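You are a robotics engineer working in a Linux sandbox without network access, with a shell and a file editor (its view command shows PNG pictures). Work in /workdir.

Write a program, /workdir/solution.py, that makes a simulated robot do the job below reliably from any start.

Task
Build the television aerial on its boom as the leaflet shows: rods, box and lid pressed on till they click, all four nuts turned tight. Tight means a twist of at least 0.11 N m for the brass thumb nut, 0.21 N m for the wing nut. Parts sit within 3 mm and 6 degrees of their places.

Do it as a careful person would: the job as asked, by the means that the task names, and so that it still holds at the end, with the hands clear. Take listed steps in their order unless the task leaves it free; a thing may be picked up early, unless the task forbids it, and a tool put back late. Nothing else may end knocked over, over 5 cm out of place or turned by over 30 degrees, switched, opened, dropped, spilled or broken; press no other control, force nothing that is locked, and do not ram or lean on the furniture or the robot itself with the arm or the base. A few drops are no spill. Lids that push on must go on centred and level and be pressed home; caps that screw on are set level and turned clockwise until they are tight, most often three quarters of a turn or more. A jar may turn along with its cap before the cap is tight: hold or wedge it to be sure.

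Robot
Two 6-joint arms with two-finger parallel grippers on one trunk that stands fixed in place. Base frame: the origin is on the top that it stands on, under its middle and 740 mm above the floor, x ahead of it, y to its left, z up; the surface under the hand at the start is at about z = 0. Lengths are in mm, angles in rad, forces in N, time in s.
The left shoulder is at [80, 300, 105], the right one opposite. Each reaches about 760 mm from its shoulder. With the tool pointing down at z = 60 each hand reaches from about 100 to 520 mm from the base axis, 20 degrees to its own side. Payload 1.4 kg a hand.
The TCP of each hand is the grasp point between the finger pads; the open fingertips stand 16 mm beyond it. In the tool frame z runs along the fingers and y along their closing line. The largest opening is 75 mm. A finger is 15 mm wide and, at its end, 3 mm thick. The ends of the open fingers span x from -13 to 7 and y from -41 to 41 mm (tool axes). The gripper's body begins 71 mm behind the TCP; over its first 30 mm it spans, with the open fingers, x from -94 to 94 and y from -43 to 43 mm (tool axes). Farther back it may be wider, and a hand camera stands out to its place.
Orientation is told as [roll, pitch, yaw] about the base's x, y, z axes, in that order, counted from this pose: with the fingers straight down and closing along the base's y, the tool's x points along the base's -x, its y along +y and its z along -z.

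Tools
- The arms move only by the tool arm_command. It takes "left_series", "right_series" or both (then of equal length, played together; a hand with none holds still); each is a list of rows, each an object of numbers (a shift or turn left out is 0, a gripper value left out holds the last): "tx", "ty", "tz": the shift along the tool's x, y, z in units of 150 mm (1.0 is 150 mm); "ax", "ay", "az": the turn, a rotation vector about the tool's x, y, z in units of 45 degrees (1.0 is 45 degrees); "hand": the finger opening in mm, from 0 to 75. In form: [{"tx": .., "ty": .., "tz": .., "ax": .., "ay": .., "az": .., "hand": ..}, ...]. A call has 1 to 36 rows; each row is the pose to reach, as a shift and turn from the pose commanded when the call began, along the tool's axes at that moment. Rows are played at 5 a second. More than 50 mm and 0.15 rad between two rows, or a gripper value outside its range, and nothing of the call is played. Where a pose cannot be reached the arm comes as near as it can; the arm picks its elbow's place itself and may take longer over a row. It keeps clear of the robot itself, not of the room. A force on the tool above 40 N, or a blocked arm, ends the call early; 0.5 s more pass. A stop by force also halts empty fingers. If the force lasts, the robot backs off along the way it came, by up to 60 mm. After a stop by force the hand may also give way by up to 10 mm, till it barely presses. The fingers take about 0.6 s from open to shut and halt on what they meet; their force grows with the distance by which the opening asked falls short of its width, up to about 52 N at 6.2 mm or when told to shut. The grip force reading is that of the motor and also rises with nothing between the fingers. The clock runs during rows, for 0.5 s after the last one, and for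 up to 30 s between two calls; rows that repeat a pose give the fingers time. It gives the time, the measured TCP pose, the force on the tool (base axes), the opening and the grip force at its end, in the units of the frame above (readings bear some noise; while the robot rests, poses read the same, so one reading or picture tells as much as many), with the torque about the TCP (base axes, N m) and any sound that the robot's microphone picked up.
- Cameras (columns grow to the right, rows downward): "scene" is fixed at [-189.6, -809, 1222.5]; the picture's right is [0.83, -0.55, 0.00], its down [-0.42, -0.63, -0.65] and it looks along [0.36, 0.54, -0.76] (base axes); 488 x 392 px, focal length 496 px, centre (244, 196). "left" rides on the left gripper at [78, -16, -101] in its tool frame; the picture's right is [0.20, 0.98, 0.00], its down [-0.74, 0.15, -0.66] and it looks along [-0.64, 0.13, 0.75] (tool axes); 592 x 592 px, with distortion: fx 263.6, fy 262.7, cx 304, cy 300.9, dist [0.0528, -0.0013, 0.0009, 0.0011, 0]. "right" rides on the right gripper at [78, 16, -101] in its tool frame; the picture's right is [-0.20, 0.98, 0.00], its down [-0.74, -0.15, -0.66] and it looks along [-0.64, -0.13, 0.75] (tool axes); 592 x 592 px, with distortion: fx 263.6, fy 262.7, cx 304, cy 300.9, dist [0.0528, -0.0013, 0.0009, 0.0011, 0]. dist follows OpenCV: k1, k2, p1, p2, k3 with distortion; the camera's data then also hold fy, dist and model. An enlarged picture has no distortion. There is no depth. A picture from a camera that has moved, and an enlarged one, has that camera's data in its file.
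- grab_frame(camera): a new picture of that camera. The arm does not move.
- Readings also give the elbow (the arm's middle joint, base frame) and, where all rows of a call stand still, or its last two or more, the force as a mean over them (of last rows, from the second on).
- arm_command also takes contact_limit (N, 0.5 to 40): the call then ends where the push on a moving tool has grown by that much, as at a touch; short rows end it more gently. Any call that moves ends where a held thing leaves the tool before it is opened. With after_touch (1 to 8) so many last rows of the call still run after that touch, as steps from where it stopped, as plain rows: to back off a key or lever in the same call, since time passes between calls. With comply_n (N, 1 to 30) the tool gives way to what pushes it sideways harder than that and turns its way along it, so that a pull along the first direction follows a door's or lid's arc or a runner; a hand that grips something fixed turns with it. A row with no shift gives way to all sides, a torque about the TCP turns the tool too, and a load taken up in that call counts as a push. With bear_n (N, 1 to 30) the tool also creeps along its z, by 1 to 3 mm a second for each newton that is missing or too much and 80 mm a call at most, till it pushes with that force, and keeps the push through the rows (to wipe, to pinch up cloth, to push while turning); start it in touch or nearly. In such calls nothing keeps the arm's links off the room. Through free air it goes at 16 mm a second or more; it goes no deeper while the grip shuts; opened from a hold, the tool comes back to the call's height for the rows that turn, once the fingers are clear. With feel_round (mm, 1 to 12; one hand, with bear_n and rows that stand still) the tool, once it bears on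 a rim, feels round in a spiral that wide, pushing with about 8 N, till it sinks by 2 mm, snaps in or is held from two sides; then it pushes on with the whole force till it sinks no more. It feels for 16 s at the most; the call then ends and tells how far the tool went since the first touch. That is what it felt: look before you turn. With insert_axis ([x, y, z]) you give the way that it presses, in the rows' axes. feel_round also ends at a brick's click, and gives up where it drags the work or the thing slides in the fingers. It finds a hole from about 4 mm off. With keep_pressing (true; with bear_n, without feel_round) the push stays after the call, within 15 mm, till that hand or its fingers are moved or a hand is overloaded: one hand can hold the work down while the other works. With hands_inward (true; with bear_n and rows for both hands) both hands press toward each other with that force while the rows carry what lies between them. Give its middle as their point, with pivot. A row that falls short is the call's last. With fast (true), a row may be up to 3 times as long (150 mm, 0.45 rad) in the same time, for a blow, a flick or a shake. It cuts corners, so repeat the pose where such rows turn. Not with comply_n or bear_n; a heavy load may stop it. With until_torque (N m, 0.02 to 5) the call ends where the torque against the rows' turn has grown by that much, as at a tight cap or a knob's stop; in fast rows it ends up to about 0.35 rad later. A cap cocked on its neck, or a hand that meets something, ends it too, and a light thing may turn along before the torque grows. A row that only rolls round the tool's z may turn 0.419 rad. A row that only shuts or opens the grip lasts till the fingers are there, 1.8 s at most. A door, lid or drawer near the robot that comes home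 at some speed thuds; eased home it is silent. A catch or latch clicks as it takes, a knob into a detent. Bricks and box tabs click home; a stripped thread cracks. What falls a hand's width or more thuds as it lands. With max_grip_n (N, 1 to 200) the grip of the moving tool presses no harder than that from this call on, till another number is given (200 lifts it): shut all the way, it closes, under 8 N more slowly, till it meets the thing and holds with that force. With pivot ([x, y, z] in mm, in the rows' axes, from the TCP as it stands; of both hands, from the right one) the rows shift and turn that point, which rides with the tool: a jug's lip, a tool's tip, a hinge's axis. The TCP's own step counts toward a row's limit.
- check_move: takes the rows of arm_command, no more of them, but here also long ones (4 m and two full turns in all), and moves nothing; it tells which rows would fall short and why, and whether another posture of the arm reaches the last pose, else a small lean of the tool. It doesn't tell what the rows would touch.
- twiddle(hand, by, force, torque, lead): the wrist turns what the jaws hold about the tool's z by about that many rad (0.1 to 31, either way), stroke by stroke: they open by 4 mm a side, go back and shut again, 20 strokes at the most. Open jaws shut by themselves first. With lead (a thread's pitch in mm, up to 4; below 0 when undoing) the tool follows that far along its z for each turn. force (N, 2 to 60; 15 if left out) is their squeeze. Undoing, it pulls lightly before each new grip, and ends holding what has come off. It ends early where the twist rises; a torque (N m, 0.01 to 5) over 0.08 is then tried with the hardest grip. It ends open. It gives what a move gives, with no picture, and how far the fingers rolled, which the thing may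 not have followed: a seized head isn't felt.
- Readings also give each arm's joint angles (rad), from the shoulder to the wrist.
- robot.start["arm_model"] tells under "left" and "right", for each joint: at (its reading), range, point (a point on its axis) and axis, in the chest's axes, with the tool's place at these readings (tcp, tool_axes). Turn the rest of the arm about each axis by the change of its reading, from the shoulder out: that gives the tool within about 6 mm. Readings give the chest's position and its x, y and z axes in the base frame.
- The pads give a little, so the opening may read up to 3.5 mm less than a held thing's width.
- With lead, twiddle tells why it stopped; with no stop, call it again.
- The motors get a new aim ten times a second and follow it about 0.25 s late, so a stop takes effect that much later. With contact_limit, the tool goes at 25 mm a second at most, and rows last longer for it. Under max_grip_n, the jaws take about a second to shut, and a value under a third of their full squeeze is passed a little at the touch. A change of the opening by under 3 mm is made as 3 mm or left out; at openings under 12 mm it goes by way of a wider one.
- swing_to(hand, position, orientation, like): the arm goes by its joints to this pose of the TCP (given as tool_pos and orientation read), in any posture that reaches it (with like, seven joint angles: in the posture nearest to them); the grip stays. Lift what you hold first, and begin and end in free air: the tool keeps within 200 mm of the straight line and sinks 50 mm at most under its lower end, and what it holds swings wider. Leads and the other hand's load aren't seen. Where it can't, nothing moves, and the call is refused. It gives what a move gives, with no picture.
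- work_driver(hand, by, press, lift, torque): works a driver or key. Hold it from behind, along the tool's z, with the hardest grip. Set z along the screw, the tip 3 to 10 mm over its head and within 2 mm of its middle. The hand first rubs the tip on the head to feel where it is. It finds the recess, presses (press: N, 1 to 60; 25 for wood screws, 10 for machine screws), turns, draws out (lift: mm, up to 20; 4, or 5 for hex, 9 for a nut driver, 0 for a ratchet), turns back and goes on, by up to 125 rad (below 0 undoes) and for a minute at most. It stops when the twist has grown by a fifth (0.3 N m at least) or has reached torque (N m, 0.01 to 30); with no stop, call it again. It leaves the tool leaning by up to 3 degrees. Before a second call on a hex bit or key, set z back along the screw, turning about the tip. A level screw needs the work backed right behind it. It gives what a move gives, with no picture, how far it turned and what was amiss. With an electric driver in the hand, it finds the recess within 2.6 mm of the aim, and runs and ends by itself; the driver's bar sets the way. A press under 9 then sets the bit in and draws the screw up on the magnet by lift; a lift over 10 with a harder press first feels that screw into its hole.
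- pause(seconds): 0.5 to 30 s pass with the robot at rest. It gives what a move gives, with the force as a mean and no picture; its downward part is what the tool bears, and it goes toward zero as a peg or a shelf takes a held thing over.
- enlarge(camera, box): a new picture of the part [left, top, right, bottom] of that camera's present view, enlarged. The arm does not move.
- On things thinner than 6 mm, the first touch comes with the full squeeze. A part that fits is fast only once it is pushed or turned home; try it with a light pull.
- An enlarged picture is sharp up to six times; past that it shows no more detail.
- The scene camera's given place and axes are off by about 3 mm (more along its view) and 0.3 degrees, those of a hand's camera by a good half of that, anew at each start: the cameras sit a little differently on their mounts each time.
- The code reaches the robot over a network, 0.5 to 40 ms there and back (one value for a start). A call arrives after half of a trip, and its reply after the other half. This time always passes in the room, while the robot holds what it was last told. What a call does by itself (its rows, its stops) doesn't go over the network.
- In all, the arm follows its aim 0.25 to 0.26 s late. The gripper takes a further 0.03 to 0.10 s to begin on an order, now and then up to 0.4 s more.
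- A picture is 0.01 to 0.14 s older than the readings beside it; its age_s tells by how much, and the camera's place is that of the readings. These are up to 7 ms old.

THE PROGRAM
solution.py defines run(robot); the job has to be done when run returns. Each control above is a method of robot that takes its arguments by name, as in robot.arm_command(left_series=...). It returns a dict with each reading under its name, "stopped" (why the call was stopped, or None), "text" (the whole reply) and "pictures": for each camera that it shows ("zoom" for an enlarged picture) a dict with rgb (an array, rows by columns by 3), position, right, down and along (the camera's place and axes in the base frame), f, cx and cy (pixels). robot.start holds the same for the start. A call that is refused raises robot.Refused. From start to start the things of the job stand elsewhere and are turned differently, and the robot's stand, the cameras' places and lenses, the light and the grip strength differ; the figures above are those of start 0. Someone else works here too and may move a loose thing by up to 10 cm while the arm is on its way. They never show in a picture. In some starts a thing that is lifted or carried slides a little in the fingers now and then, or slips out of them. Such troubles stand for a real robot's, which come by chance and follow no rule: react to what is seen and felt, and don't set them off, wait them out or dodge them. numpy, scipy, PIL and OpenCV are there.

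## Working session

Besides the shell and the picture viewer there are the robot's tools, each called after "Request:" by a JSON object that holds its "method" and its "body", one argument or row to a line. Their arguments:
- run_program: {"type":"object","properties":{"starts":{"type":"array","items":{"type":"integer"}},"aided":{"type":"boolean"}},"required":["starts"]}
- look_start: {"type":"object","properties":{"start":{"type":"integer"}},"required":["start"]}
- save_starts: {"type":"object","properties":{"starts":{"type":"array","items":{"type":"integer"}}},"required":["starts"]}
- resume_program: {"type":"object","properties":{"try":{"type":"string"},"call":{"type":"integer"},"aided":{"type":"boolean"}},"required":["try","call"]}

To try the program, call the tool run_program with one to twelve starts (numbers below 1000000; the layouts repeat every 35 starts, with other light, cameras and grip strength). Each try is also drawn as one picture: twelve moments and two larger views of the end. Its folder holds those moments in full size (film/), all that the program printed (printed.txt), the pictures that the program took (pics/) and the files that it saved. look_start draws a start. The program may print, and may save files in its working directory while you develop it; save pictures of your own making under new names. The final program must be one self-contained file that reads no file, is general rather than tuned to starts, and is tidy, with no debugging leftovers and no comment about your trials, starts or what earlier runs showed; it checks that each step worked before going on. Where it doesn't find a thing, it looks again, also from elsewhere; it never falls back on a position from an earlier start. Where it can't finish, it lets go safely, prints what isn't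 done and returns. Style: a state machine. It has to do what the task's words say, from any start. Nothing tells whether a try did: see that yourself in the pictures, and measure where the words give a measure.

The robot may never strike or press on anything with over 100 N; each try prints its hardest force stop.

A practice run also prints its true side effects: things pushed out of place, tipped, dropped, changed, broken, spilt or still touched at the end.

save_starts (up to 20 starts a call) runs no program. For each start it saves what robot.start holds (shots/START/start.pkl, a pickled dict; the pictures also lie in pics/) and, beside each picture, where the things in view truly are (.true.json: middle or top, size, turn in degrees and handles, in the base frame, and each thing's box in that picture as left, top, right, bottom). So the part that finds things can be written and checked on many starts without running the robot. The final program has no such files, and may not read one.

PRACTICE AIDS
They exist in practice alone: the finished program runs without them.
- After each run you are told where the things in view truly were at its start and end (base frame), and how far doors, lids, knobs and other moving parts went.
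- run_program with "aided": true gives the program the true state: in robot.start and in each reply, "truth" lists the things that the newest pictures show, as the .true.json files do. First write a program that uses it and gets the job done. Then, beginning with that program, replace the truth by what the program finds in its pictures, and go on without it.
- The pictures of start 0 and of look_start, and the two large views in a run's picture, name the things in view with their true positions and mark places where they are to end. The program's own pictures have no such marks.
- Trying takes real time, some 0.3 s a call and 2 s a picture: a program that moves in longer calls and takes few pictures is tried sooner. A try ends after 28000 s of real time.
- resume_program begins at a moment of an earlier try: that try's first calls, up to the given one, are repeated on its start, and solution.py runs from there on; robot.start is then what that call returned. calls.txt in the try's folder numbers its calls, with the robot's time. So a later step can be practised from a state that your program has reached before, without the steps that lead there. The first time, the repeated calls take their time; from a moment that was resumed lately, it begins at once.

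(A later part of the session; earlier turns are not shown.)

```bash
cd /workdir; cat src/d_arm.py src/e_room.py; cat dev/env.py dev/ed.py
```

```text
# ---------------------------------------------------------------------------
# An arm: its kinematics, the errors of its readings, and moving it in spite of friction
# ---------------------------------------------------------------------------

LINKS = np.array([(0, 0, 0), (20, 0, 105), (0, 0, 264), (-60, 0, 245), (0, 0, 74), (0, 0, 0)], float)
WRIST_TO_TCP = np.array([44.0, 0.0, 166.4])
HAND_CORNERS = np.array([(100, 0, -104), (90, -35, -104), (-5, 50, -62), (-5, -50, -62), (0, 38, 0), (0, -38, 0),
                         (-95, 35, -75), (-95, -35, -75)])
STIFFNESS = np.array([80, 80, 80, 10, 10, 10.0])                    # N m / rad
PLAY = np.array([2.6, 0.5, 0.3, 1.0, 1.6, 0.7]) * 1e-3              # rad, between a motor and its link
JUMP = 5e-3                                                         # rad, of a joint that breaks loose
# Errors of the readings: six joint zeros (rad), the base's place (mm), and four joints' sag (rad / N m).
ERROR_MEAN = np.r_[np.zeros(9), np.array([0.04, 0.0, 0.40, 0.35]) * DEG]
ERROR_SPREAD = np.r_[np.array([0.5, 0.4, 0.4, 3, 2.5, 3]) * DEG, 2, 2, 1.5, np.array([0.025, 0.04, 0.15, 0.3]) * DEG]


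class Trouble(Exception):
    """A step has not gone as planned."""


class NoWay(Trouble):
    """A move could not be planned, so nothing has moved."""


def turns_about(axis, angles):
    """Rotation matrices about the x, y or z axis (0, 1 or 2)."""
    i, j = (axis + 1) % 3, (axis + 2) % 3
    R = np.zeros(np.shape(angles) + (3, 3))
    R[..., axis, axis] = 1
    R[..., i, i] = R[..., j, j] = np.cos(angles)
    R[..., j, i] = np.sin(angles)
    R[..., i, j] = -np.sin(angles)
    return R


class Kinematics:
    """All methods take one posture or pose, or a stack of them."""

    def __init__(self, model, chest):
        joints = [0, 1, 3, 4, 5, 6]
        self.base = np.r_[np.add(model["point"][0], chest)[:2], 0.0]
        self.mirror = math.copysign(1, self.base[1])
        self.limits = np.array(model["range"])[joints].T
        self.signs = np.array([-self.mirror, 1, 1, 1, -self.mirror, -self.mirror])
        self.home = np.array(model["at"])[joints]
        self.errors = ERROR_MEAN.copy()

    @property
    def foot_shift(self):
        """The readings are trued to the TCP's place in the home posture: the arm's foot is off by what the joint zeros do there."""
        read, true = self.chain(self.home + np.outer((0, 1), self.errors[:6]))[0][:, :3, 3]
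        return self.errors[6:9] + read - true

    def chain(self, q):
        """The tool's pose as the robot reckons it, and each joint's place and axis."""
        angles = (q - np.array([0, 0, 0, 0, math.pi / 2, 0])) * self.signs
        R, p, places, axes = np.eye(3), self.base + np.zeros(q.shape[:-1] + (3,)), [], []
        for i, axis in enumerate((2, 1, 1, 1, 0, 2)):
            p = p + R @ LINKS[i]
            R = R @ turns_about(axis, angles[..., i])
            places.append(p)
            axes.append(R[..., axis] * self.signs[i])
        T = np.zeros(q.shape[:-1] + (4, 4))
        T[..., :3, :3], T[..., :3, 3], T[..., 3, 3] = R, p + R @ WRIST_TO_TCP, 1
        return T, np.stack(places, -2), np.stack(axes, -2)

    def roll(self, q):
        """How far the hand is turned clockwise about its z."""
        return q[..., 5] * self.signs[5]

    def jacobian(self, q):
        T, places, axes = self.chain(q)
        return np.concatenate([np.cross(axes, T[..., None, :3, 3] - places), axes], -1).swapaxes(-1, -2)

    def own_clearance(self, q):
        """How far the hand and its camera are from the arm's own foot, shoulder and upper arm."""
        T, places, _ = self.chain(q)
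        P = carry_all(T, HAND_CORNERS * (1, self.mirror, 1))
        foot = np.linalg.norm(np.maximum(np.abs(P - self.base) - (35, 100, 52), 0), axis=-1) - 24
        P, upper = P - places[..., 1:2, :], (places[..., 2:3, :] - places[..., 1:2, :]) / LINKS[2, 2]
        across = P - upper * np.maximum(np.sum(P * upper, -1, keepdims=True), 0)
        return np.min([foot, np.linalg.norm(P, axis=-1) - 65, np.linalg.norm(across, axis=-1) - 37], axis=(0, -1))

    def strain(self, q, force):
        """How far beyond the posture the joints have to aim for the tool to push with this force (N)."""
        return np.sum(self.jacobian(q)[..., :3, :] * np.asarray(force)[..., None], -2) / 1000 / STIFFNESS

    def weight_torques(self, q):
        """Torques (N m) of the arm's own weight on its four middle joints."""
        T, places, axes = self.chain(q)
        ends = np.concatenate([places[..., 2:, :], T[..., None, :3, 3]], -2)
        middles, masses = (places[..., 1:, :] + ends) / 2, np.array([1.2, 1.0, 0.4, 0.4, 0.7])
        moments = [np.einsum("k,...kj->...j", masses[i:], middles[..., i:, :] - places[..., i + 1, None, :])
                   for i in range(4)]
        return np.sum(np.cross(np.stack(moments, -2), -9.81e-3 * Z) * axes[..., 1:5, :], -1)

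    def bend(self, q):
        """True joint angles less the read ones."""
        bend = self.errors[:6] + np.zeros_like(q)
        bend[..., 1:5] += self.errors[9:] * self.weight_torques(q)
        return bend

    def pose_at(self, q):
        """The tool's true pose at these readings."""
        T = self.chain(q + self.bend(q))[0]
        T[..., :3, 3] += self.foot_shift
        return T

    def error_slopes(self, q):
        """The tool's nudge for a unit of each error."""
        J = self.jacobian(q + self.bend(q))
        at_home = np.eye(6, 3) @ self.jacobian(self.home + self.errors[:6])[:3]
        return np.c_[J - at_home, np.eye(6, 3), J[:, 1:5] * self.weight_torques(q)]

    def solve(self, T):
        """The readings at which the tool truly has this pose, and their margin to the joints' ends (rad)."""
        R = T[..., :3, :3]
        x, y, z = np.moveaxis(T[..., :3, 3] - R @ WRIST_TO_TCP - self.base - self.foot_shift, -1, 0)
        azimuth = np.arctan2(y, x)
        R = turns_about(2, -azimuth) @ R
        pitch = np.arctan2(R[..., 0, 2], R[..., 2, 2]) % (2 * math.pi)
        out = np.hypot(x, y) - LINKS[4, 2] * np.sin(pitch) - LINKS[1, 0]
        up = z - LINKS[4, 2] * np.cos(pitch) - LINKS[1, 2]
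        upper, fore = norm(LINKS[2]), norm(LINKS[3])
        stretch = (out ** 2 + up ** 2 - upper ** 2 - fore ** 2) / (2 * upper * fore)
        fold = np.arccos(np.clip(stretch, -1, 1))
        shoulder = np.arctan2(out, up) - np.arctan2(fore * np.sin(fold), upper + fore * np.cos(fold))
        elbow = fold - math.atan2(LINKS[3, 0], LINKS[3, 2])
        q = np.stack([azimuth, shoulder, elbow, pitch - shoulder - elbow, -np.arcsin(np.clip(R[..., 1, 2], -1, 1)),
                      np.arctan2(R[..., 1, 0], R[..., 1, 1])], -1) * self.signs
        q[..., 4] += math.pi / 2
        q -= self.bend(q - self.bend(q))
        margin = np.minimum(q - self.limits[0], self.limits[1] - q).min(-1)
        return q, np.minimum(margin, np.minimum(1.5 * (0.985 - stretch), shoulder + 0.75))


def line_between(A, B, step_mm=30.0, step_rad=0.1):
    """Poses along the straight way from A to B, without A."""
    d = gap(A, B)
    n = max(1, math.ceil(max(norm(d[:3]) / step_mm, norm(d[3:]) / step_rad)))
    return np.array([nudge(A, d * k / n) for k in range(1, n + 1)])


class Arm(Kinematics):
    """The motors stop short of their aim by their friction, so each row leads its goal by that much."""

    def __init__(self, robot, side):
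        super().__init__(robot.start["arm_model"][side], robot.start["chest position"])
        self.robot, self.side = robot, side
        self.mount = CAMERA[side]
        self.friction = np.array([4.5, 13, 11, 12, 11, 9]) * 1e-3
        self.droop = np.zeros(6)
        self.slack = np.zeros(6)              # on which side of its play each link is, -1 to 1
        self.motors, self.heard = None, ""
        self.trail = collections.deque(maxlen=20)   # the postures in which the last moves began, the latest first
        self.note(robot.start)
        self.aim, self.aim_known = self.motors.copy(), False
        self.hand = self.opening

    def note(self, reply):
        """Take over the readings of a reply."""
        motors = np.array(reply[self.side + "_joint angles"])[[0, 1, 3, 4, 5, 6]]
        if self.motors is not None:
            self.slack = np.clip(self.slack + (motors - self.motors) / PLAY, -1, 1)
        self.motors, self.q = motors, motors - PLAY * self.slack
        self.pose = self.pose_at(self.q)
        self.opening = reply[self.side + "_finger_gap"]
        self.force = np.array(reply.get(self.side + "_mean force", reply[self.side + "_contact_force"]))
        self.reply = reply

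    def call(self, tool, **arguments):
        try:
            reply = getattr(self.robot, tool)(**arguments)
        except self.robot.Refused as refusal:
            raise Trouble(f"{tool} was refused: {refusal}") from refusal
        self.heard += str(reply.get("heard") or "")
        if self.side + "_joint angles" in reply:
            self.note(reply)
        return reply

    def send(self, aims, hand=None, **options):
        """Play these joint aims as rows.  Returns why the robot stopped early, or None."""
        for first in range(0, len(aims), 36):
            chunk = np.array(aims[first:first + 36])
            rows = []
            for T in inv(self.chain(self.aim)[0]) @ self.chain(chunk)[0]:
                numbers = np.r_[T[:3, 3] / 150, rotvec(T[:3, :3]) / (45 * DEG)]
                rows.append(dict(zip(("tx", "ty", "tz", "ax", "ay", "az"), numbers.tolist())))
            if hand is not None:
                rows[0]["hand"] = self.hand = float(hand)
            reply = self.call("arm_command", **{self.side + "_series": rows}, **options)
            stopped = reply["stopped"] or next((key for key in reply if "out of reach" in key), None)
            self.aim = chunk[-1]
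            if stopped:
                self.aim, self.aim_known = self.motors.copy(), False
                return stopped
        return None

    def anchor(self):
        """Give the robot an absolute aim where the arm is now, since the errors of rows add up.  It ends any push."""
        aim = np.clip(self.motors - self.droop, self.limits[0] + 0.02, self.limits[1] - 0.02)
        T = self.chain(aim)[0]
        with contextlib.suppress(Trouble):
            reply = self.call("swing_to", hand=self.side, position=T[:3, 3].tolist(), like=np.insert(aim, 2, 0).tolist(),
                              orientation=Rotation.from_matrix(T[:3, :3] @ DOWN).as_euler("xyz").tolist())
            self.aim, self.aim_known = aim, not reply["stopped"]

    def follow(self, path, push=(0, 0, 0), free=False, **options):
        """Go through these postures.  push gives a force (N) to bear with, for all rows or for each."""
        path = np.atleast_2d(path)
        loads = self.strain(path, push)
        held, way, aims = self.q.copy(), np.zeros(6), []
        for q, load in zip(path, loads):
            moves = np.abs(q - held) > 2e-3
            way[moves], held[moves] = np.sign(q - held)[moves], q[moves]
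            aims.append(held + way * (self.friction + PLAY) + load - self.droop)
        rest = aims[-1] - way * self.friction
        before, rows = self.aim, []
        for aim in aims + [aims[-1], rest]:
            aim = np.clip(aim, self.limits[0] + 0.003, self.limits[1] - 0.003)
            distance, angle = apart(*self.chain(np.array([before, aim]))[0])
            n = 1 + int(max(distance / 44, angle / 0.13))
            rows += [before + (aim - before) * k / n for k in range(1, n + 1)]
            before = aim
        self.trail.appendleft(self.q)
        stopped = self.send(rows, **options)
        if free and self.aim_known:
            miss = self.q - path[-1]
            if np.abs(miss).max() > 0.035:
                self.aim_known = False
            else:
                far = np.abs(path[-1] - (path[-3] if len(path) > 2 else self.trail[0])) > 0.01
                self.friction = np.clip(self.friction - 0.15 * far * way * miss, 0.002, 0.04)
                self.droop += 0.15 * far * miss
        return stopped

    def glide(self, T, step_mm=30.0, step_rad=0.1, **options):
        """Take the tool to a pose along a straight line."""
        path, margin = self.solve(line_between(self.pose, T, step_mm, step_rad))
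        if margin.min() < -0.03:
            raise NoWay("a pose is out of reach")
        return self.follow(path, **options)

    def withdraw(self, way):
        """Take the hand away by a shift.  Where the arm cannot go straight on, the shoulder gains the height."""
        path, margin = self.solve(line_between(self.pose, pose(way) @ self.pose, 12))
        path = [self.q, *path[np.cumprod(margin > -0.01) > 0]]
        short = self.pose[2, 3] + way[2] - self.pose_at(path[-1])[2, 3]
        if short > 2:
            path += list(path[-1] + np.outer((0.5, 1), np.eye(6)[1] * short / self.jacobian(path[-1])[2, 1]))
        return self.follow(path[1:] or path)

    def inch(self, steps):
        """Turn single joints by a little.  They stick and then jump, so each is led more and more until it has gone."""
        way = np.sign(steps) * (np.abs(steps) > JUMP / 2)
        goal = self.q + steps
        for lead in (0.5, 0.7, 0.9, 1.1, 1.3, 1.6, 2.0, None):
            going = (way * (goal - self.q) > JUMP / 2) & (lead is not None)
            aim = np.where(going, goal + way * (PLAY + (lead or 0) * self.friction), self.motors) - self.droop
            stopped = way.any() and self.send([np.where(way != 0, aim, self.aim)])
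            if stopped or not going.any():
                return stopped

    def settle(self, T, within=1.2):
        """Correct what is left between the TCP and a place close by: by the wrist, and by one more joint for the depth."""
        for _ in range(3):
            miss, J = gap(self.pose, T)[:3], self.jacobian(self.q)[:3]
            deep = max((1, 2), key=lambda joint: abs(J[:, joint] @ self.pose[:3, 2]))
            joints = [3, 4] + [deep] * bool(abs(miss @ self.pose[:3, 2]) > max(within, 0.4 * self.height_doubt))
            steps = np.zeros(6)
            steps[joints] = np.clip(np.linalg.lstsq(J[:, joints], miss, rcond=None)[0], -0.04, 0.04)
            if norm(miss) < within or np.abs(steps).max() < JUMP / 2 or self.inch(steps):
                return

    def feel_round(self):
        """Bear down on a rim, and let the robot seek the way in along a spiral."""
        self.send([self.aim] * 3, bear_n=5, feel_round=3, insert_axis=(-self.chain(self.aim)[0][2, :3]).tolist())
        self.anchor()

    def press(self, T):
        """Bear down at this pose harder and harder, until something snaps home.  Returns whether it has."""
        q = self.solve(T)[0]
        for force in range(9, 40, 3):
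            if self.follow([q, q], push=-force * Z) or "snap" in self.heard:
                break
        self.follow([q, q], push=np.outer((force / 2 * self.aim_known, 0), -Z))
        return "snap" in self.heard

    def grip(self, opening, **options):
        """Open or shut the fingers, and give them time to get there."""
        self.send([self.aim] * 4, hand=opening, **options)

    def look(self, points=None, border=1.15):
        """A picture of the hand's camera; enlarged round these points, if any are given."""
        box_px = None if points is None else self.frame_round(points, border)
        if box_px is None:
            view = View(self.call("grab_frame", camera=self.side)["pictures"][self.side])
        else:
            view = View(self.call("enlarge", camera=self.side, box=box_px)["pictures"]["zoom"])
        view.pose = self.pose @ self.mount
        view.height_doubt = self.height_doubt
        return view

    @property
    def height_doubt(self):
        """By how much the hand's height may be misjudged: the farther the arm is stretched, the more."""
        return max(1.3, (norm((self.pose[:3, 3] - self.base)[:2]) - 280) / 75)

    def frame_round(self, points, border):
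        """The square part of the picture that holds these points, or None if that is most of it."""
        uv = self.lens.pixels(carry(inv(self.pose @ self.mount), points))
        low, high = np.clip(uv.min(0), 0, self.lens.size), np.clip(uv.max(0), 0, self.lens.size)
        side = max(border * (high - low).max(), self.lens.size[0] / 6)
        if side > 0.75 * self.lens.size[0]:
            return None
        corner = np.clip((low + high - side) / 2, 0, self.lens.size - side)
        return [int(v) for v in (*corner, *(corner + side))]

    def lens(self):
        return View(self.robot.start["pictures"][self.side])


# ---------------------------------------------------------------------------
# Obstacles, as maps of heights, and ways between them
# ---------------------------------------------------------------------------

WORK_AREA = ((-265, 435), (-535, 580))       # the table's free part, in the boom's frame
NEIGHBOUR = ((-80, 215), (-1500, -538))      # where other people's kit lies next to it
WALL = 452                                   # how far behind the boom it stands
PARKED = np.array([-1.55, -0.1, 1.35, 1.2, math.pi / 2, 0.0])


class Heights:
    """The height of the obstacles over each square millimetre, with each widened by a margin."""
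    CORNER, SIZE = np.array([-300, -1200]), (1300, 2400)

    def __init__(self, solids, margin):
        self.cells = np.zeros(self.SIZE, np.int16)
        for points in sorted(solids, key=lambda p: p[:, 2].max()):
            rim = cv2.convexHull(np.rint((points[:, :2] - self.CORNER)[:, ::-1] * 8).astype(np.int32))
            top = math.ceil(points[:, 2].max() - 0.3)
            cv2.fillConvexPoly(self.cells, rim, top, shift=3)
            cv2.polylines(self.cells, [rim], True, top, round(2 * margin), shift=3)

    def above(self, P):
        """How far each point lies above the obstacles."""
        i, j = ((P[..., k] + (0.5 - self.CORNER[k])).astype(int) for k in (0, 1))
        return P[..., 2] - self.cells.take(i * self.SIZE[1] + j, mode="clip")

    def clearance(self, points, poses):
        """The least height of the points above the obstacles, at each of the poses."""
        return self.above(carry_all(poses, points)).min(-1)


class Hollows(Heights):
    """The same, but with room under what hangs free above the table."""
    CEILING = 1000

    def __init__(self, solids, margin):
        super().__init__([points for points in solids if not 25 < points[:, 2].min() < 60], margin)
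        roofs = [points for points in solids if 25 < points[:, 2].min() < 60]
        self.tops, self.bottoms = Heights(roofs, margin), Heights([self.mirrored(points) for points in roofs], margin)

    def mirrored(self, P):
        return P * (1, 1, -1) + self.CEILING * Z

    def above(self, P):
        return np.minimum(super().above(P), np.maximum(self.tops.above(P), self.bottoms.above(self.mirrored(P)) - 3))


def solids_of(shape, T):
    return [carry(T, piece.points) for piece in shape.pieces]


def slab(xs, ys, top):
    return np.array([(x, y, top) for x in xs for y in ys], float)


def furniture(boom, leaflet):
    """What stands round the work: the cradle, the leaflet, the wall, and other people's kits."""
    room = [slab((WALL, 700), (-1500, 1500), 900), slab(*NEIGHBOUR, 70),
            *[slab(xs, (y, 2 * y), top) for xs, top in (((-300, 190), 170), ((190, WALL), 300)) for y in (-730, 745)]]
    stand = [slab((x, 190), (-217, 217), (x + 14) * 265 / 142) for x in range(-4, 140, 10)]
    return ([carry(boom, points) for points in room] + [carry(leaflet, points) for points in stand]
            + solids_of(BOOM, boom) + solids_of(STEP, boom))


class Obstacles:
    """What one arm has to keep clear of while the other is parked."""

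    def __init__(self, arm, solids, maps=Heights):
        self.arm = arm
        x, y, _ = arm.base
        solids = solids + [circle((x, y, 150), Z, 48), circle((x, -y, 450), Z, 70),
                           slab((x - 70, x + 80), (-y, -y * 2.5), 550), circle((0, 0, 300), Z, 58), slab((-300, 0), (-70, 70), 600),
                           slab((x - 40, x + 40), (y - 102, y + 102), 8), slab((x - 40, x + 40), (-y - 102, -y + 102), 8)]
        self.tight, self.loose = maps(solids, 1.5), maps(solids, 9)

    def room(self, P):
        """How far the points lie above the obstacles, at the least; 0 if one of them is close beside an obstacle."""
        return np.minimum(self.tight.above(P).min(-1), np.maximum(self.loose.above(P).min(-1), 0))

    def bulk_clearance(self, q, T, opening):
        """Of the hand's body, the wrist and the forearm."""
        places = self.arm.chain(q)[1]
        round_it = np.array([(0, 0, -40), (35, 0, -20), (-35, 0, -20), (0, 40, -20), (0, -40, -20)])
        links = [places[..., 3:4, :] * (1 - t) + places[..., 2:3, :] * t + round_it for t in (0, 0.3, 0.6)]
        points = np.concatenate(links + [carry_all(T, hand_points(round(opening))[1])], -2)
        return np.minimum(self.room(points), self.arm.own_clearance(q))

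    def far_clearance(self, q, T, opening, load=None):
        """Of the whole hand, and of the points that it carries."""
        points = hand_points(round(opening))[0][::3]
        points = points if load is None else np.r_[points, load]
        return np.minimum(self.room(carry_all(T, points)), self.bulk_clearance(q, T, opening))

    def routes(self, start, goal):
        """Corner postures of the ways to try: leaning the arm back more and more, then by a detour."""
        def raised(q, lean):
            return np.r_[q[0], max(q[1] - lean, min(q[1], -0.45)), q[2:]]

        leans = sorted(itertools.product((0, 0.12, 0.3, 0.55), repeat=2), key=sum)
        for a, b in leans:
            yield [start, raised(start, a), raised(goal, b), goal]
        dice = np.random.default_rng(0)
        for k in range(150):
            a, b = leans[k % len(leans)]
            first, last = raised(start, a), raised(goal, b)
            middle = np.r_[0.0, PARKED[1:]] if k % 3 else (first + last) / 2
            vias = [np.where(dice.random(6) < 0.5, q, middle + dice.normal(0, 0.002 * k, 6)) for q in (first, last)]
            yield [start, first, *np.clip(vias, self.arm.limits[0] + 0.05, self.arm.limits[1] - 0.05), last, goal]

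    def best_route(self, ends, opening, load):
        """The corners of a way between two postures that is clear of everything, or None."""
        arm, best = self.arm, (10, None)
        needed = np.clip(self.far_clearance(ends, arm.pose_at(ends), opening, load) - 2, 0, 15)
        for corners in self.routes(*ends):
            path = joint_path(arm, corners, 10)
            gone = 10.0 * np.arange(len(path))
            wanted = np.minimum(np.minimum(needed[0] + 0.2 * gone, needed[1] + 0.2 * gone[::-1]), 15)
            clear = self.far_clearance(path, arm.pose_at(path), opening, load)
            short = (wanted - clear + 20 * (clear < 0))[1:].max(initial=0)
            best = min(best, (short, corners), key=lambda item: item[0])
            if short <= 0:
                break
        return best[1]

    def way_to(self, goal, opening, load=None):
        """Postures that lead to the goal.  Out of a tight spot, they first go back to where the arm has just been."""
        arm = self.arm
        been = [q for q in arm.trail if 10 < apart(arm.pose_at(q), arm.pose)[0] < 90 and np.abs(q - arm.q).max() < 0.6
                and self.far_clearance(q, arm.pose_at(q), opening, load) > 5]
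        for start in [arm.q] + been[:1]:
            corners = self.best_route(np.array([start, goal]), opening, load)
            if corners:
                return joint_path(arm, [arm.q] + corners, 36)
        raise NoWay("there is no clear way")


def joint_path(kinematics, corners, step_mm):
    """Postures between the corners, so close that no point of the hand moves much more than a step."""
    path = []
    for a, b in zip(corners, corners[1:]):
        T = kinematics.chain(np.linspace(a, b, 5))[0]
        moves = np.array([apart(A, B) for A, B in zip(T, T[1:])]).max(0) * 4
        path += list(np.linspace(a, b, 1 + math.ceil(max(moves[0], 330 * moves[1]) / step_mm))[1:])
    return np.array(path or [corners[-1]])


def tool_axes(heading, lean=0.0, roll=0.0, side_lean=0.0):
    """The tool pointing down, rolled about itself, then leaned outward along the heading."""
    return rot(Z * heading) @ rot(-Y * lean) @ rot(X * side_lean) @ rot(Z * roll) @ DOWN


import sys,pickle,glob,time,json,os
sys.path.insert(0,'/workdir/dev')
for _f in sorted(glob.glob('/workdir/src/[a-y]_*.py')): exec(compile(open(_f).read(),_f,'exec'))
from vw import sheet
np.set_printoptions(precision=2,suppress=True,linewidth=160)
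def draw(view,items,blockers=(),k=1,count=500,crop=None):
    im=cv2.resize(view.rgb,None,fx=k,fy=k,interpolation=cv2.INTER_CUBIC) if k!=1 else view.rgb.copy()
    cols=[(0,255,0),(255,0,255),(0,255,255),(255,0,0),(0,0,255)]
    for j,(shape,T) in enumerate(items):
        line=outline(shape,T,view,blockers,count)
        if len(line.points)==0: continue
        for u in (trace(line,T,view)[0]+.5)*k-.5: cv2.circle(im,(int(u[0]*16),int(u[1]*16)),14,cols[j%5],-1,cv2.LINE_AA,4)
    return im
def rectify(view,T,xs,ys,z,res):
    x,y=np.meshgrid(np.arange(*xs,res),np.arange(*ys,res))
    uv=view.project(carry(T,np.stack([x,y,x*0+z],-1)))
    return cv2.remap(view.rgb,uv.astype(np.float32),None,cv2.INTER_CUBIC)
def unpack(d):
    v=View.__new__(View);v.__dict__.update(d)
    w=View(dict(rgb=d['rgb'],f=1,cx=0,cy=0,right=X,down=Y,along=Z,position=Z));v.colour=w.colour;return v
def lastrun(k=-1): return sorted(glob.glob('/workdir/runs/*'))[k]
def survey(r):
    l=pickle.load(open(f'/workdir/runs/{r}/log.pkl','rb'));l['v']=[unpack(v[4]) for v in l['views']];return l
SURVEYS=['014_start1','015_start5','016_start0','016_start3','016_start8','016_start14']
NAMES={'short aerial rod':ROD,'long reflector rod':REFLECTOR,'mast clamp block':BLOCK,'mast clamp strap':STRAP,'wing nut':WING_NUT,'brass thumb nut':THUMB_NUT,'junction box base':BASE,'folded dipole':DIPOLE,'matching board':BOARD,'junction box lid':LID}
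def drawfit(view,shape,T,blockers=(),size=390,count=250,pad=8):
    line=outline(shape,T,view,blockers,count);uv,n,sc=trace(line,T,view);w=np.hypot(.3*sc,.7);off,cl=edge_offsets(view,uv,n,w)
    lo,hi=uv.min(0)-pad,uv.max(0)+pad;c=(lo+hi)/2;k=size/(hi-lo).max()
    M=np.array([[k,0,size/2-k*c[0]],[0,k,size/2-k*c[1]]]);im=cv2.warpAffine(view.rgb,M,(size,size),flags=cv2.INTER_CUBIC)
    for u,g in zip(uv*k+M[:,2],cl*(np.abs(off)<1.2*w)): cv2.circle(im,(int(u[0]*16),int(u[1]*16)),18,(0,255,0) if g>.5 else (255,0,0),-1,cv2.LINE_AA,4)
    return im
def gather(kind,S=None,runs=None,border=90,thr=.45):
    obs=[];S=S or kind.shape
    for r in runs or SURVEYS:
        l=survey(r)
        for t in l['truth'].values():
            if NAMES.get(t['name']) is not kind: continue
            c=np.array(t['centre'])+[l['boom'][0,3]-330,0,0]
            for (side,q,P,m,_),v in zip(l['views'],l['v']):
                if not v.inside(v.project(c[None]),border).all() or gripper(75).hides(carry(inv(P),c[None]),carry(inv(P),v.pose[:3,3]),15)[0]: continue
                rest=kind.rests[1] if t['tilt']>45 else kind.rests[0];best=None
                for y in (0,90,180,-90):
                    T=shift(c[0],c[1],0)@turn(Z,(t['yaw']+y)*DEG)@rest
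                    for T0 in slide(S,[T],v,12):
                        T0=kind.dropped(T0,v,0)
                        f=fit(S,T0,[v],trust((8,8,1.2),(.5,.5,10)),(),np.geomspace(2.5,.3,6),count=200)
                        if best is None or f.score>best.score: best=f;E=T0
                if best and best.score>thr: obs.append(dict(views=[v],T=best.pose,E=E,prior=trust((8,8,1.2),(.5,.5,10)),score=best.score))
    return obs
def offline(ck):
    exec(open('/workdir/dev/dbg.py').read().split('def listing')[0].replace('def print','def _p'),globals())
    class R: start={};Refused=Exception
    return restore(R(),glob.glob('/workdir/runs/'+ck+'*')[0],Hands)[0]
def tilt(T): return round(math.degrees(math.acos(np.clip(T[2,2],-1,1))))

@functools.lru_cache(None)
def _pics(run):
    d=glob.glob('/workdir/runs/%s*'%run)[0]
    calls=[int(l.split()[0]) for l in open(d+'/calls.txt') if 'enlarge' in l or 'grab_frame' in l]
    files=sorted(glob.glob(d+'/pics/*.png'),key=lambda f:int(os.path.basename(f).split('_')[0]))
    return dict(zip(calls[::-1],files[::-1]))
def pic(run,n):
    f=_pics(run).get(n)
    if not f: return None
    d=json.load(open(f[:-3]+'json'));d['rgb']=cv2.imread(f)[...,::-1];return View(d)
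def ckbefore(run,n):
    fs=sorted(glob.glob('/workdir/runs/%s/ck*'%run));f=[x for x in fs if int(os.path.basename(x)[2:6])<=n] or fs[:1]
    return f[-1][len('/workdir/runs/'):]
def calview(cell,run,n,side=None):
    """picture of call n with the calibrated pose; sets the arm's state"""
    v=pic(run,n);f=_pics(run)[n];name=os.path.basename(f).split('_')[1][:-4]
    if side is None: side=name if name!='zoom' else None
    arms=[a for a in cell.arms if side in(None,a.side)]
    if len(arms)>1 and cell.active: arms=[cell.active]
    arm=arms[0];st=cell.robot.start;keep=arm.errors;arm.errors=np.zeros(13)
    q0=np.array(st[arm.side+'_joint angles'])[[0,1,3,4,5,6]];given=inv(arm.chain(q0)[0])@View(st['pictures'][arm.side]).pose
    q=arm.solve(v.pose@inv(given))[0];arm.errors=keep;arm.q=q;arm.pose=arm.pose_at(q);v.pose=arm.pose@arm.mount
    return v,arm
def sub(f,a,b,n=1):
    s=open('/workdir/src/'+f).read();assert s.count(a)>=1,(f,a);assert n==0 or s.count(a)==n,(f,a,s.count(a));open('/workdir/src/'+f,'w').write(s.replace(a,b))
```

```bash
cd /workdir; cat src/b_shapes.py | sed -n 1,151p; cat dev/dbg.py
```

```text
# ---------------------------------------------------------------------------
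# The gripper, in the tool's frame
# ---------------------------------------------------------------------------

TIP = 15.0                                   # the fingertips, along the tool's z
CAMERA = {"left": pose((77.8, -16.1, -101.4), rot(np.array([-34.36, -27.96, 74.72]) * DEG)),
          "right": pose((77.8, 16.1, -101.4), rot(np.array([-29.5, -36.25, 96.8]) * DEG))}


def finger_pieces(opening):
    pieces = []
    for s in (1, -1):
        def section(z, xs, ys):
            return [(x, s * (opening / 2 + y), z) for x in xs for y in ys]

        pieces += [Piece(section(14.8, (5.5, -5.1), (0, 2.7)) + section(7.3, (6.1,), (0, 4))
                         + section(1.2, (-17.3,), (0,)) + section(-12.1, (5.9, -29.3), (0.8, 7.3)),
                         "black", creases=False),
                   Piece(section(-11.1, (5.9, -28.6), (0.8, 6.9)) + section(-51.2, (5.7, -64.8), (3.2, 23.9)),
                         "black", creases=False)]
    return pieces


@functools.lru_cache(200)
def fingers(opening):
    """The two fingers, with only the edges that stand out against what lies behind them."""
    shape = Shape(*finger_pieces(opening))
    za, zb = shape.edges[:, 2], shape.edges[:, 5]
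    keep = (np.abs(za - zb) > 0.01) | (za > 0)
    shape.edges, shape.tones = shape.edges[keep], shape.tones[keep]
    return shape


@functools.lru_cache(200)
def gripper(opening):
    """All of the hand that its camera can see."""
    half = opening / 2 + 26
    return Shape(*finger_pieces(opening), box((-95, 8), (-half, half), (-74, -63), "black"),
                 box((-90, 8), (-46, 46), (-92, -72), "black"), tube((-44, 0, -90), (-44, 0, -200), 31, "black"),
                 *[box((-68, 7), (s * (opening / 2 + 3), s * half), (-64, -50), "black") for s in (1, -1)])


@functools.lru_cache(200)
def hand_points(opening):
    """Points on the fingers, and on the rest of the hand with its camera and wrist."""
    rest = Shape(*gripper(opening).pieces[4:], tube((-44, 0, -125), (78, 0, -104), 8, "black"),
                 box((63, 93), (-31, 31), (-116, -86), "black"), box((-120, -10), (-35, 35), (-200, -135), "black"))
    return fingers(opening).skin(4), rest.skin(14)


# ---------------------------------------------------------------------------
# The boom and the parts.  The boom's frame lies on the table under its middle, with y toward the
# clamp studs; each part's frame has the same axes once the part is in its place.
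# ---------------------------------------------------------------------------

BOOM_TOP, STUD_TOP = 31.0, 75.0
STUDS = (262.0, 210.0)
REFLECTOR_HOLE, BOX_HOLE = 170.0, 91.0
ROD_HOLES = tuple(39.0 - 43.0 * k for k in range(8))
TERMINALS = (22.0, -22.0)
GLEAM = 1.5                                  # radius of the part of a bright tube that stands out against the wood


def boom_items(slender=0.5):
    """The boom in its cradle; the long edges, which tell nothing along the boom, count for less."""
    items = [weighted(slender, box((-7.5, 7.5), (-278.2, 278.2), (16, BOOM_TOP), "metal")),
             weighted(0.6 * slender, box((-23.6, 23.6), (-288.7, 288.7), (0, 7.4), "wood"))]
    for s in (1, -1):
        items.append(box((-14.6, 14.6), (s * 278.2, s * 288), (6, 25.5), "wood"))
        items += [box((s * 7.8, s * 19.8), (y - 6, y + 6), (6, 27.8), "wood") for y in (236, -25.4, -240.2)]
    for y in STUDS:
        items += [tube((0, y, 30), (0, y, 74), 2.7, "metal", ends=False),
                  tube((0, y, 74), (0, y, STUD_TOP), 2.7, "metal", end_radius=1.7)]
    return items + [hole((0, y, BOOM_TOP), Z, 2.2, 4) for y in (REFLECTOR_HOLE, BOX_HOLE, *ROD_HOLES)]


def clip(half, tone, outside=12.0, top=0.0):
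    """The two legs that go astride the boom, and the peg between them."""
    legs = [prism([(s * 7.8, top), (s * outside, top), (s * outside, -11), (s * 9.3, -11), (s * 7.8, -8)], 1, (-half, half), tone)
            for s in (1, -1)]
    return [*legs, tube((0, 0, 1), (0, 0, -4.9), 2.4, tone, ends=False), tube((0, 0, -4.9), (0, 0, -6), 2.4, tone, end_radius=1.2)]


def rod_shape(half, tone):
    items = [box((-11.75, 11.75), (-7.8, 7.8), (0, 16), tone, 1.45), *clip(7.9, tone, 11.8, 1.4)]
    for s in (1, -1):
        items += [weighted(0.2, tube((s * 11, 0, 4.6), (s * (half - 2.9), 0, 4.6), GLEAM, "metal", ends=False)),
                  weighted(1.5, tube((s * (half - 2.9), 0, 4.6), (s * (half + 2.9), 0, 4.6), 3.1, tone))]
    return Shape(*items)


def block_shape():
    items = []
    for s in (1, -1):
        items += [tube((0, s * 26, 0), (0, s * 26, 22), 10, "black"), hole((0, s * 26, 22), Z, 3.4),
                  prism([(0, 0), (s * 21, 0), (s * 21, 20), (s * 14, 20), (0, 7)], 0, (-9, 9), "black")]
    return Shape(*items)


def strap_shape():
    items = [prism([(-8, 16), (8, 16), (6.5, 12), (-6.5, 12)], 0, (-9, 9), "steel")]
    for s in (1, -1):
        items += [tube((0, s * 26, 0), (0, s * 26, 4), 10, "steel"), hole((0, s * 26, 4), Z, 3.4),
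                  prism([(s * 8, 16), (s * 6.5, 12), (s * 17, 0.3), (s * 19, 4)], 0, (-9, 9), "steel")]
    return Shape(*items)


def wing_nut_shape():
    wings = [prism([(s * 4.5, 2.5), (s * 15, 13), (s * 15, 22), (s * 9, 22), (s * 4.7, 11)], 1, (-1.5, 1.5), "steel")
             for s in (1, -1)]
    return Shape(tube((0, 0, 0), (0, 0, 9), 6, "steel"), hole((0, 0, 0), -Z, 4), hole((0, 0, 9), Z, 3), *wings)


def thumb_nut_shape():
    return Shape(tube((0, 0, 0), (0, 0, 17), 7.1, "brass"), hole((0, 0, 17), Z, 2.05), hole((0, 0, 0), -Z, 3))


def base_shape():
    items = [box((-38.4, 38.4), (-21.3, 21.3), (0, 3), "yellow", 0.7), box((-34.8, 34.8), (-17.8, 17.8), (0.5, 9), "yellow", 2)]
    for x in TERMINALS:
        items += [tube((x, 0, 8), (x, 0, 26), 1.8, "brass", ends=False), tube((x, 0, 26), (x, 0, 27), 1.8, "brass", end_radius=1.1)]
    return Shape(*items, *clip(15, "yellow"))


def dipole_shape():
    items = [box((-11.8, 11.8), (-6.9, 6.9), (0, 28), "black", 1.8)]
    for s in (1, -1):
        bend = [(s * (82.5 + 17.7 * math.sin(a)), 17.7 * (math.cos(a) - 1), 11.5) for a in np.linspace(0, math.pi, 8)]
        path = [(s * 11, 0, 11.5), *bend, (s * 28, -35.4, 11.5)]
        items += [weighted(0.3, tube(a, b, GLEAM, "metal", ends=False)) for a, b in zip(path, path[1:])]
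        items += [tube((s * 22, -35.4, 8.6), (s * 22, -35.4, 13.4), 6.8, "metal"), hole((s * 22, -35.4, 13.4), Z, 2.1)]
    return Shape(*items)


def board_shape():
    return Shape(box((-29, 29), (-11, 11), (0, 1.6), "green"), box((-6, 6), (-7.2, 7.2), (0.6, 13), "black", 2.8),
                 *[hole((x, 0, 1.6), Z, 2.5) for x in TERMINALS])


def lid_shape():
    mouth = np.array([(x, y, 0) for x, y in ((-36, -19), (36, -19), (36, 19), (-36, 19))])
    notches = [Rim(np.array([(s * 38.5, y, z) for y, z in ((-4.9, 0), (-4.9, 11.6), (4.9, 11.6), (4.9, 0))]), s * X) for s in (1, -1)]
    return Shape(box((-38.5, 38.5), (-21.4, 21.4), (0, 33.6), "yellow"), box((-38.5, 38.5), (-21.4, 21.4), (33, 35), "yellow", 0.8),
                 Rim(mouth, -Z), *notches)


BOOM = Shape(*boom_items())
STEP = Shape(box((-15, 65), (315, 377), (0, 6), "wood"), box((-15, 65), (315, 338), (5, 14), "wood"))
LEAFLET = Shape(prism([(0, 0), (3, 0), (145, 265), (142, 265)], 1, (-212, 212), "white"))


# ---- dev harness
import pickle,time,os,sys,traceback
_f=None;_t0=time.time();NCALL=[0];CLOCK=[0];PICN=[0];TRUTH={}
_print=print
def print(*a):
    global _f
    _f=_f or open('dbg.txt','w');_f.write('[%d %.0fs r%.0f c%.0f] '%(NCALL[0],CLOCK[0],time.time()-_t0,time.process_time())+' '.join(map(str,a))+'\n');_f.flush()
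np.set_printoptions(precision=2,suppress=True,linewidth=200)
class Spy:
    def __init__(s,robot): s.r=robot;s.start=robot.start;s.Refused=robot.Refused
    def __getattr__(s,n):
        f=getattr(s.r,n)
        def g(**k):
            NCALL[0]+=1
            r=f(**k);CLOCK[0]=r.get('clock',CLOCK[0])
            TRUTH['now']=r.get('truth') or TRUTH.get('now')
            extra={a:b for a,b in r.items() if a not in s.start and a not in('truth','pictures','text','stopped','taken') and not any(w in a for w in('mean','allow a turn','times; it','stops so far'))}
            if r.get('stopped') or extra: print('   !',n,r.get('stopped'),extra)
            return r
        return g
def mm(d): return np.r_[d[:3],d[3:]/DEG].round(2)
def snap(name,view,items,blockers=()):
    im=view.rgb.copy()
    for j,(shape,T) in enumerate(items):
        line=outline(shape,T,view,blockers,260)
        if len(line.points)<2: continue
        uv,n,sc=trace(line,T,view);w=np.hypot(.25*sc,.7);off,cl=edge_offsets(view,uv,n,w)
        for u,g in zip(uv,cl*(np.abs(off)<1.2*w)): cv2.circle(im,(int(u[0]*16),int(u[1]*16)),20,((0,255,0),(0,255,255))[j%2] if g>.5 else (255,0,0),-1,cv2.LINE_AA,4)
    PICN[0]+=1;cv2.imwrite('d%04d_%03d_%s.jpg'%(NCALL[0],PICN[0],name.replace(' ','_')),im[...,::-1])
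ARMF='mount friction droop slack motors q pose opening force aim aim_known hand errors'.split()
def save(cell,name,**extra):
    d=dict(n=NCALL[0],arms=[{k:getattr(a,k) for k in ARMF} for a in cell.arms],boom=cell.boom,leaflet=cell.leaflet,active=cell.arms.index(cell.active) if cell.active else None,
      parts=[dict(vars(p),kind=p.kind.name) for p in cell.parts],extra=extra,looks=cell.looks,failed=cell.failed_holds)
    pickle.dump(d,open('ck%04d_%s.pkl'%(NCALL[0],name.replace(' ','_')),'wb'))
    if not os.path.exists('start.pkl'): pickle.dump({k:v for k,v in cell.robot.start.items()},open('start.pkl','wb'))
def restore(robot,path,make):
    d=pickle.load(open(path,'rb'));now=robot.start;robot.start=pickle.load(open(os.path.dirname(path)+'/start.pkl','rb'));NCALL[0]=d['n']
    cell=make(robot)
    for a,s in zip(cell.arms,d['arms']):
        a.__dict__.update(s)
        if int(path.split('/')[-2][:3])<=37: a.errors[6:9]-=a.foot_shift-a.errors[6:9]
    cell.looks=d.get('looks',[]);cell.failed_holds=d.get('failed',[]);cell.surveyed=True;cell.boom,cell.leaflet=d['boom'],d['leaflet'];cell.active=None if d['active'] is None else cell.arms[d['active']]
    K={k.name:k for k in KINDS+(UNKNOWN,)};cell.parts=[Part(**dict(p,kind=K[p['kind']])) for p in d['parts']]
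    return cell,d['extra']
def listing(cell):
    for p in sorted(cell.parts,key=lambda p:p.kind.name): print('    ',p.kind.name,p.core.round(1),'tilt %.0f score %.2f'%(math.degrees(math.acos(np.clip(p.pose[2,2],-1,1))),p.score),'M'*p.mounted)
def _wrap(cls,name,after):
    f=getattr(cls,name)
    def g(self,*a,**k):
        r=f(self,*a,**k);after(self,r,*a,**k);return r
    setattr(cls,name,g)
_seek=seek;LAST=[]
def seek(*a,**k):
    r=_seek(*a,**k);LAST.append((a[0],r,a[2],a[4] if len(a)>4 else ()));del LAST[:-4];return r
HELD=[0,0]
def _ex(self,ok,view,starts,*a):
    own=min((inv(t@self.grasp.pose)@self.G for t in self.kind.twins),key=lambda M:norm(rotvec(M[:3,:3])))
    HELD[:]=[round(LAST[-1][1].score,2),mm(gap(np.eye(4),own)).round(1)]
    if len(starts)>1 or not ok: print('  held',self.kind.name,ok,[round(l[1].score,2) for l in LAST[-len(starts):]],'G',HELD[1],'gap',self.arm.opening)
    if len(starts)>1 or not ok: snap('held_'+self.kind.name,view,[(self.kind.shape,self.part.pose)],[self.hand()])
_wrap(Load,'examine',_ex)
def _fg(self,ok,view,*a):
    print('  look',*HELD,'guide',round(LAST[-1][1].score,2),mm(gap(self.seat.pose(self.cell.boom),self.seat.pose(self.boom)))[:3].round(1),'off',mm(self.offset()).round(1),tr(self.cell,self.load.part))
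    l=LAST[-1];snap('guide_'+self.load.kind.name,view,[(l[0],l[1].pose),(self.load.kind.shape,self.load.part.pose)],[self.load.hand()])
_wrap(Fitter,'find_boom',_fg)
_refind=refind
def refind(part,view,blockers,floor):
    r=_refind(part,view,blockers,floor);print('  refind',part.kind.name,round(r.score,2),'moved',mm(gap(part.pose,r.pose)),'vs rest',mm(gap(part.kind.settled(r.pose,floor),r.pose))[2:5]);snap('hover_'+part.kind.name,view,[(part.kind.shape,r.pose)],blockers);return r
def state(arm,*a):
    print(*a,'p',arm.pose[:3,3].round(1),'F',arm.force,'aim-m',((arm.aim-arm.motors)*1e3).round(),'gap',arm.opening)
def true(cell,part):
    c=part.core-[cell.boom[0,3]-330,0,0];ts=[t for t in TRUTH.get('now') or [] if t['name'].split()[-1]==part.kind.name.split()[-1] or part.kind.name in t['name']]
    return {k:v for k,v in min(ts,key=lambda t:norm(np.subtract(t['centre'],c))).items() if k not in('name','box','size')} if ts else None
def tr(cell,part):
    t=true(cell,part);return '' if not t else 'T%s %d %d'%([int(x) for x in t['centre']],t['yaw'],t['tilt'])
_hf=Hold.follow
def _hold_follow(self,part,P):
    print('  hold.follow',mm(gap(part.pose,P)),'floor',carry(P,part.kind.shape.points)[:,2].min().round(1),'score',round(LAST[-1][1].score,2) if LAST else '');_hf(self,part,P)
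Hold.follow=_hold_follow
_st=Arm.settle
def _settle(self,T,*a):
    b=mm(gap(T,self.pose));n=NCALL[0];_st(self,T,*a);print('  settled',b[:3],'->',mm(gap(T,self.pose)),'calls',NCALL[0]-n,'F',self.force)
Arm.settle=_settle
def quiet():
    global snap
    snap=lambda *a,**k:0
def _wind(self,r,turns,**k): print('  wind %.2f'%turns[-1],r,'z %.1f'%self.nut[2,3],'roll %.2f'%self.arm.roll(self.arm.q),'M',self.twist(),'F',self.arm.force)
_wrap(Winder,'wind',_wind)
def _regrip(self,r,*a): print('  regrip',a,round(LAST[-1][1].score,2),mm(gap(self.grasp.pose,self.G)),'z %.1f'%self.nut[2,3],'gap',self.arm.opening,true(self.cell,self.seat.part))
_wrap(Winder,'regrip',_regrip)
_tw=Winder.tighten
def _tighten(self):
    T=[];f=self.twist;self.twist=lambda:(T.append(f()),T[-1])[1]
    r=_tw(self);del self.twist;print('  tighten %.2f'%r,T);return r
Winder.tighten=_tighten
def _press(self,r,T): state(self,'  pressed',r,self.heard)
_wrap(Arm,'press',_press)

def _missed(self,r,across,axes=(1,1)): print('  MISS',np.round(across,1),axes)
_wrap(Search,'missed',_missed)
def _fas(self,r,arm,seat,T):
    print('  at_seat',None if r is None else mm(gap(np.eye(4),r)).round(1),[round(l[1].score,2) for l in LAST]);l=LAST[-1];snap('seat_'+seat.kind.name,l[2],[(seat.kind.shape,l[1].pose)],l[3])
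_wrap(Hands,'find_at_seat',_fas)
def _fh(self,r): print('  chain',self.kind.name,self.part.core.round(),'tilt %d'%math.degrees(math.acos(np.clip(self.part.pose[2,2],-1,1))),'cost %.2f'%r[0],*((r[1].arm.side,'w',r[1].grasp.width,'z',r[1].tool[:3,2].round(2),'M'*r[1].grasp.mounts) if r[1] else ()))
_wrap(Planner,'first_hold',_fh)
def _pf(self,h,gain): print('  pull',self.beneath,h and (h.arm.side,h.tool[:3,3].round(),h.tool[:3,2].round(2),'way',h.way.round(),round(h.cost,2)))
_wrap(Pusher,'find',_pf)
def _de(self,P,*a): print('  dest',None if P is None else (P[:3,3].round().tolist(),round(math.degrees(math.acos(np.clip(P[2,2],-1,1))))))
_wrap(Planner,'destination',_de)
_no=Cell.notice
def _notice(self,arm,view,without=None):
    before=list(self.parts);_no(self,arm,view,without)
    new=[p for p in self.parts if p not in before];gone=[p for p in before if p not in self.parts]
    if new or gone:
        if self.surveyed: print('  notice',*['+%s%s %.2f'%(p.kind.name,p.core.round().astype(int),p.score) for p in new],*['-%s%s'%(p.kind.name,p.core.round().astype(int)) for p in gone])
        snap('notice',view,[(p.kind.shape,p.pose) for p in new+gone])
Cell.notice=_notice
def _state(name):
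    f=getattr(Job,name)
    def g(self):
        c=self.cell
        if name in('choose','fit','search','look_round','recover'):
            l=self.load;ix=lambda p:c.parts.index(p) if p in c.parts else None
            save(c,name+'_'+(self.part.kind.name if self.part else ''),state=name,seats=[(ix(s.part),s.fixed,s.done) for s in self.seats],seat=self.seats.index(self.seat) if self.seat else None,
                 part=ix(self.part),lost=self.part and (self.part.kind.name,self.part.pose),at_seat=self.at_seat,load=l and dict(G=l.G,grasp=GRASPS[l.kind].index(l.grasp),opening=l.opening,width=l.width,origin=l.origin))
        print('>',name,self.part.kind.name if self.part else '')
        r=f(self)
        if name=='survey': listing(c)
        if name=='set_up': print('boom',c.boom[:3,3],'leaflet',c.leaflet[:3,3])
        if name=='calibrate': print('boom',c.boom[:3,3])
        if name in('tick_off','put_down'): print('  true',tr(c,self.part))
        return r
    g.__name__=name;setattr(Job,name,g)
if 'Job' in globals():
    for _n in 'set_up calibrate survey search look_round choose approach push pick put_down put_back fit press release screw check_seat tick_off recover recover_load finish report'.split(): _state(_n)
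def resume(robot):
    cell,e=restore(robot,CK,Hands);job=Job(robot);job.cell=cell;S=job.seats;K={k.name:k for k in KINDS+(UNKNOWN,)}
    if 'seats' not in e:
        for s in S[:sum(p.mounted for p in cell.parts)]: s.done=True
        return job,job.choose
    for s,(i,f,d) in zip(S,e['seats']): s.part,s.fixed,s.done=None if i is None else cell.parts[i],f,d
    job.seat=None if e['seat'] is None else S[e['seat']];job.at_seat=e['at_seat']
    job.part=cell.parts[e['part']] if e['part'] is not None else e['lost'] and Part(K[e['lost'][0]],e['lost'][1])
    if e['load']:
        l=e['load'];job.hold=Hold(cell.active,GRASPS[job.part.kind][l['grasp']],l['origin'],l['opening'],0);job.load=Load(cell,job.part,job.hold)
        job.load.G,job.load.width,job.load.origin=l['G'],l['width'],l['origin'];job.planner=Planner(cell,job.part,job.seat);job.fitter=Fitter(cell,job.load,job.seat);job.fitter.can_reach()
    return job,getattr(job,e['state'])
_fr=Arm.feel_round
def _feel(self):
    t=CLOCK[0];an=self.anchor
    def anchor():
        b=self.pose;F=self.reply[self.side+'_contact_force'];an();print('  FELT %.0fs'%(CLOCK[0]-t),F,'anchor moved',mm(gap(b,self.pose))[:3],self.force,self.aim_known)
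    self.anchor=anchor
    try: _fr(self)
    finally: del self.anchor
Arm.feel_round=_feel
def spoil(mmoff=2.0):
    best=Search.best;dice=np.random.default_rng(1)
    def first(self):
        if not hasattr(self,'n'):
            self.n=1;a=dice.uniform(0,6.28);o=mmoff*np.array([math.cos(a),math.sin(a)]);print('  SPOIL',o);return o
        return best(self)
    Search.best=first
```

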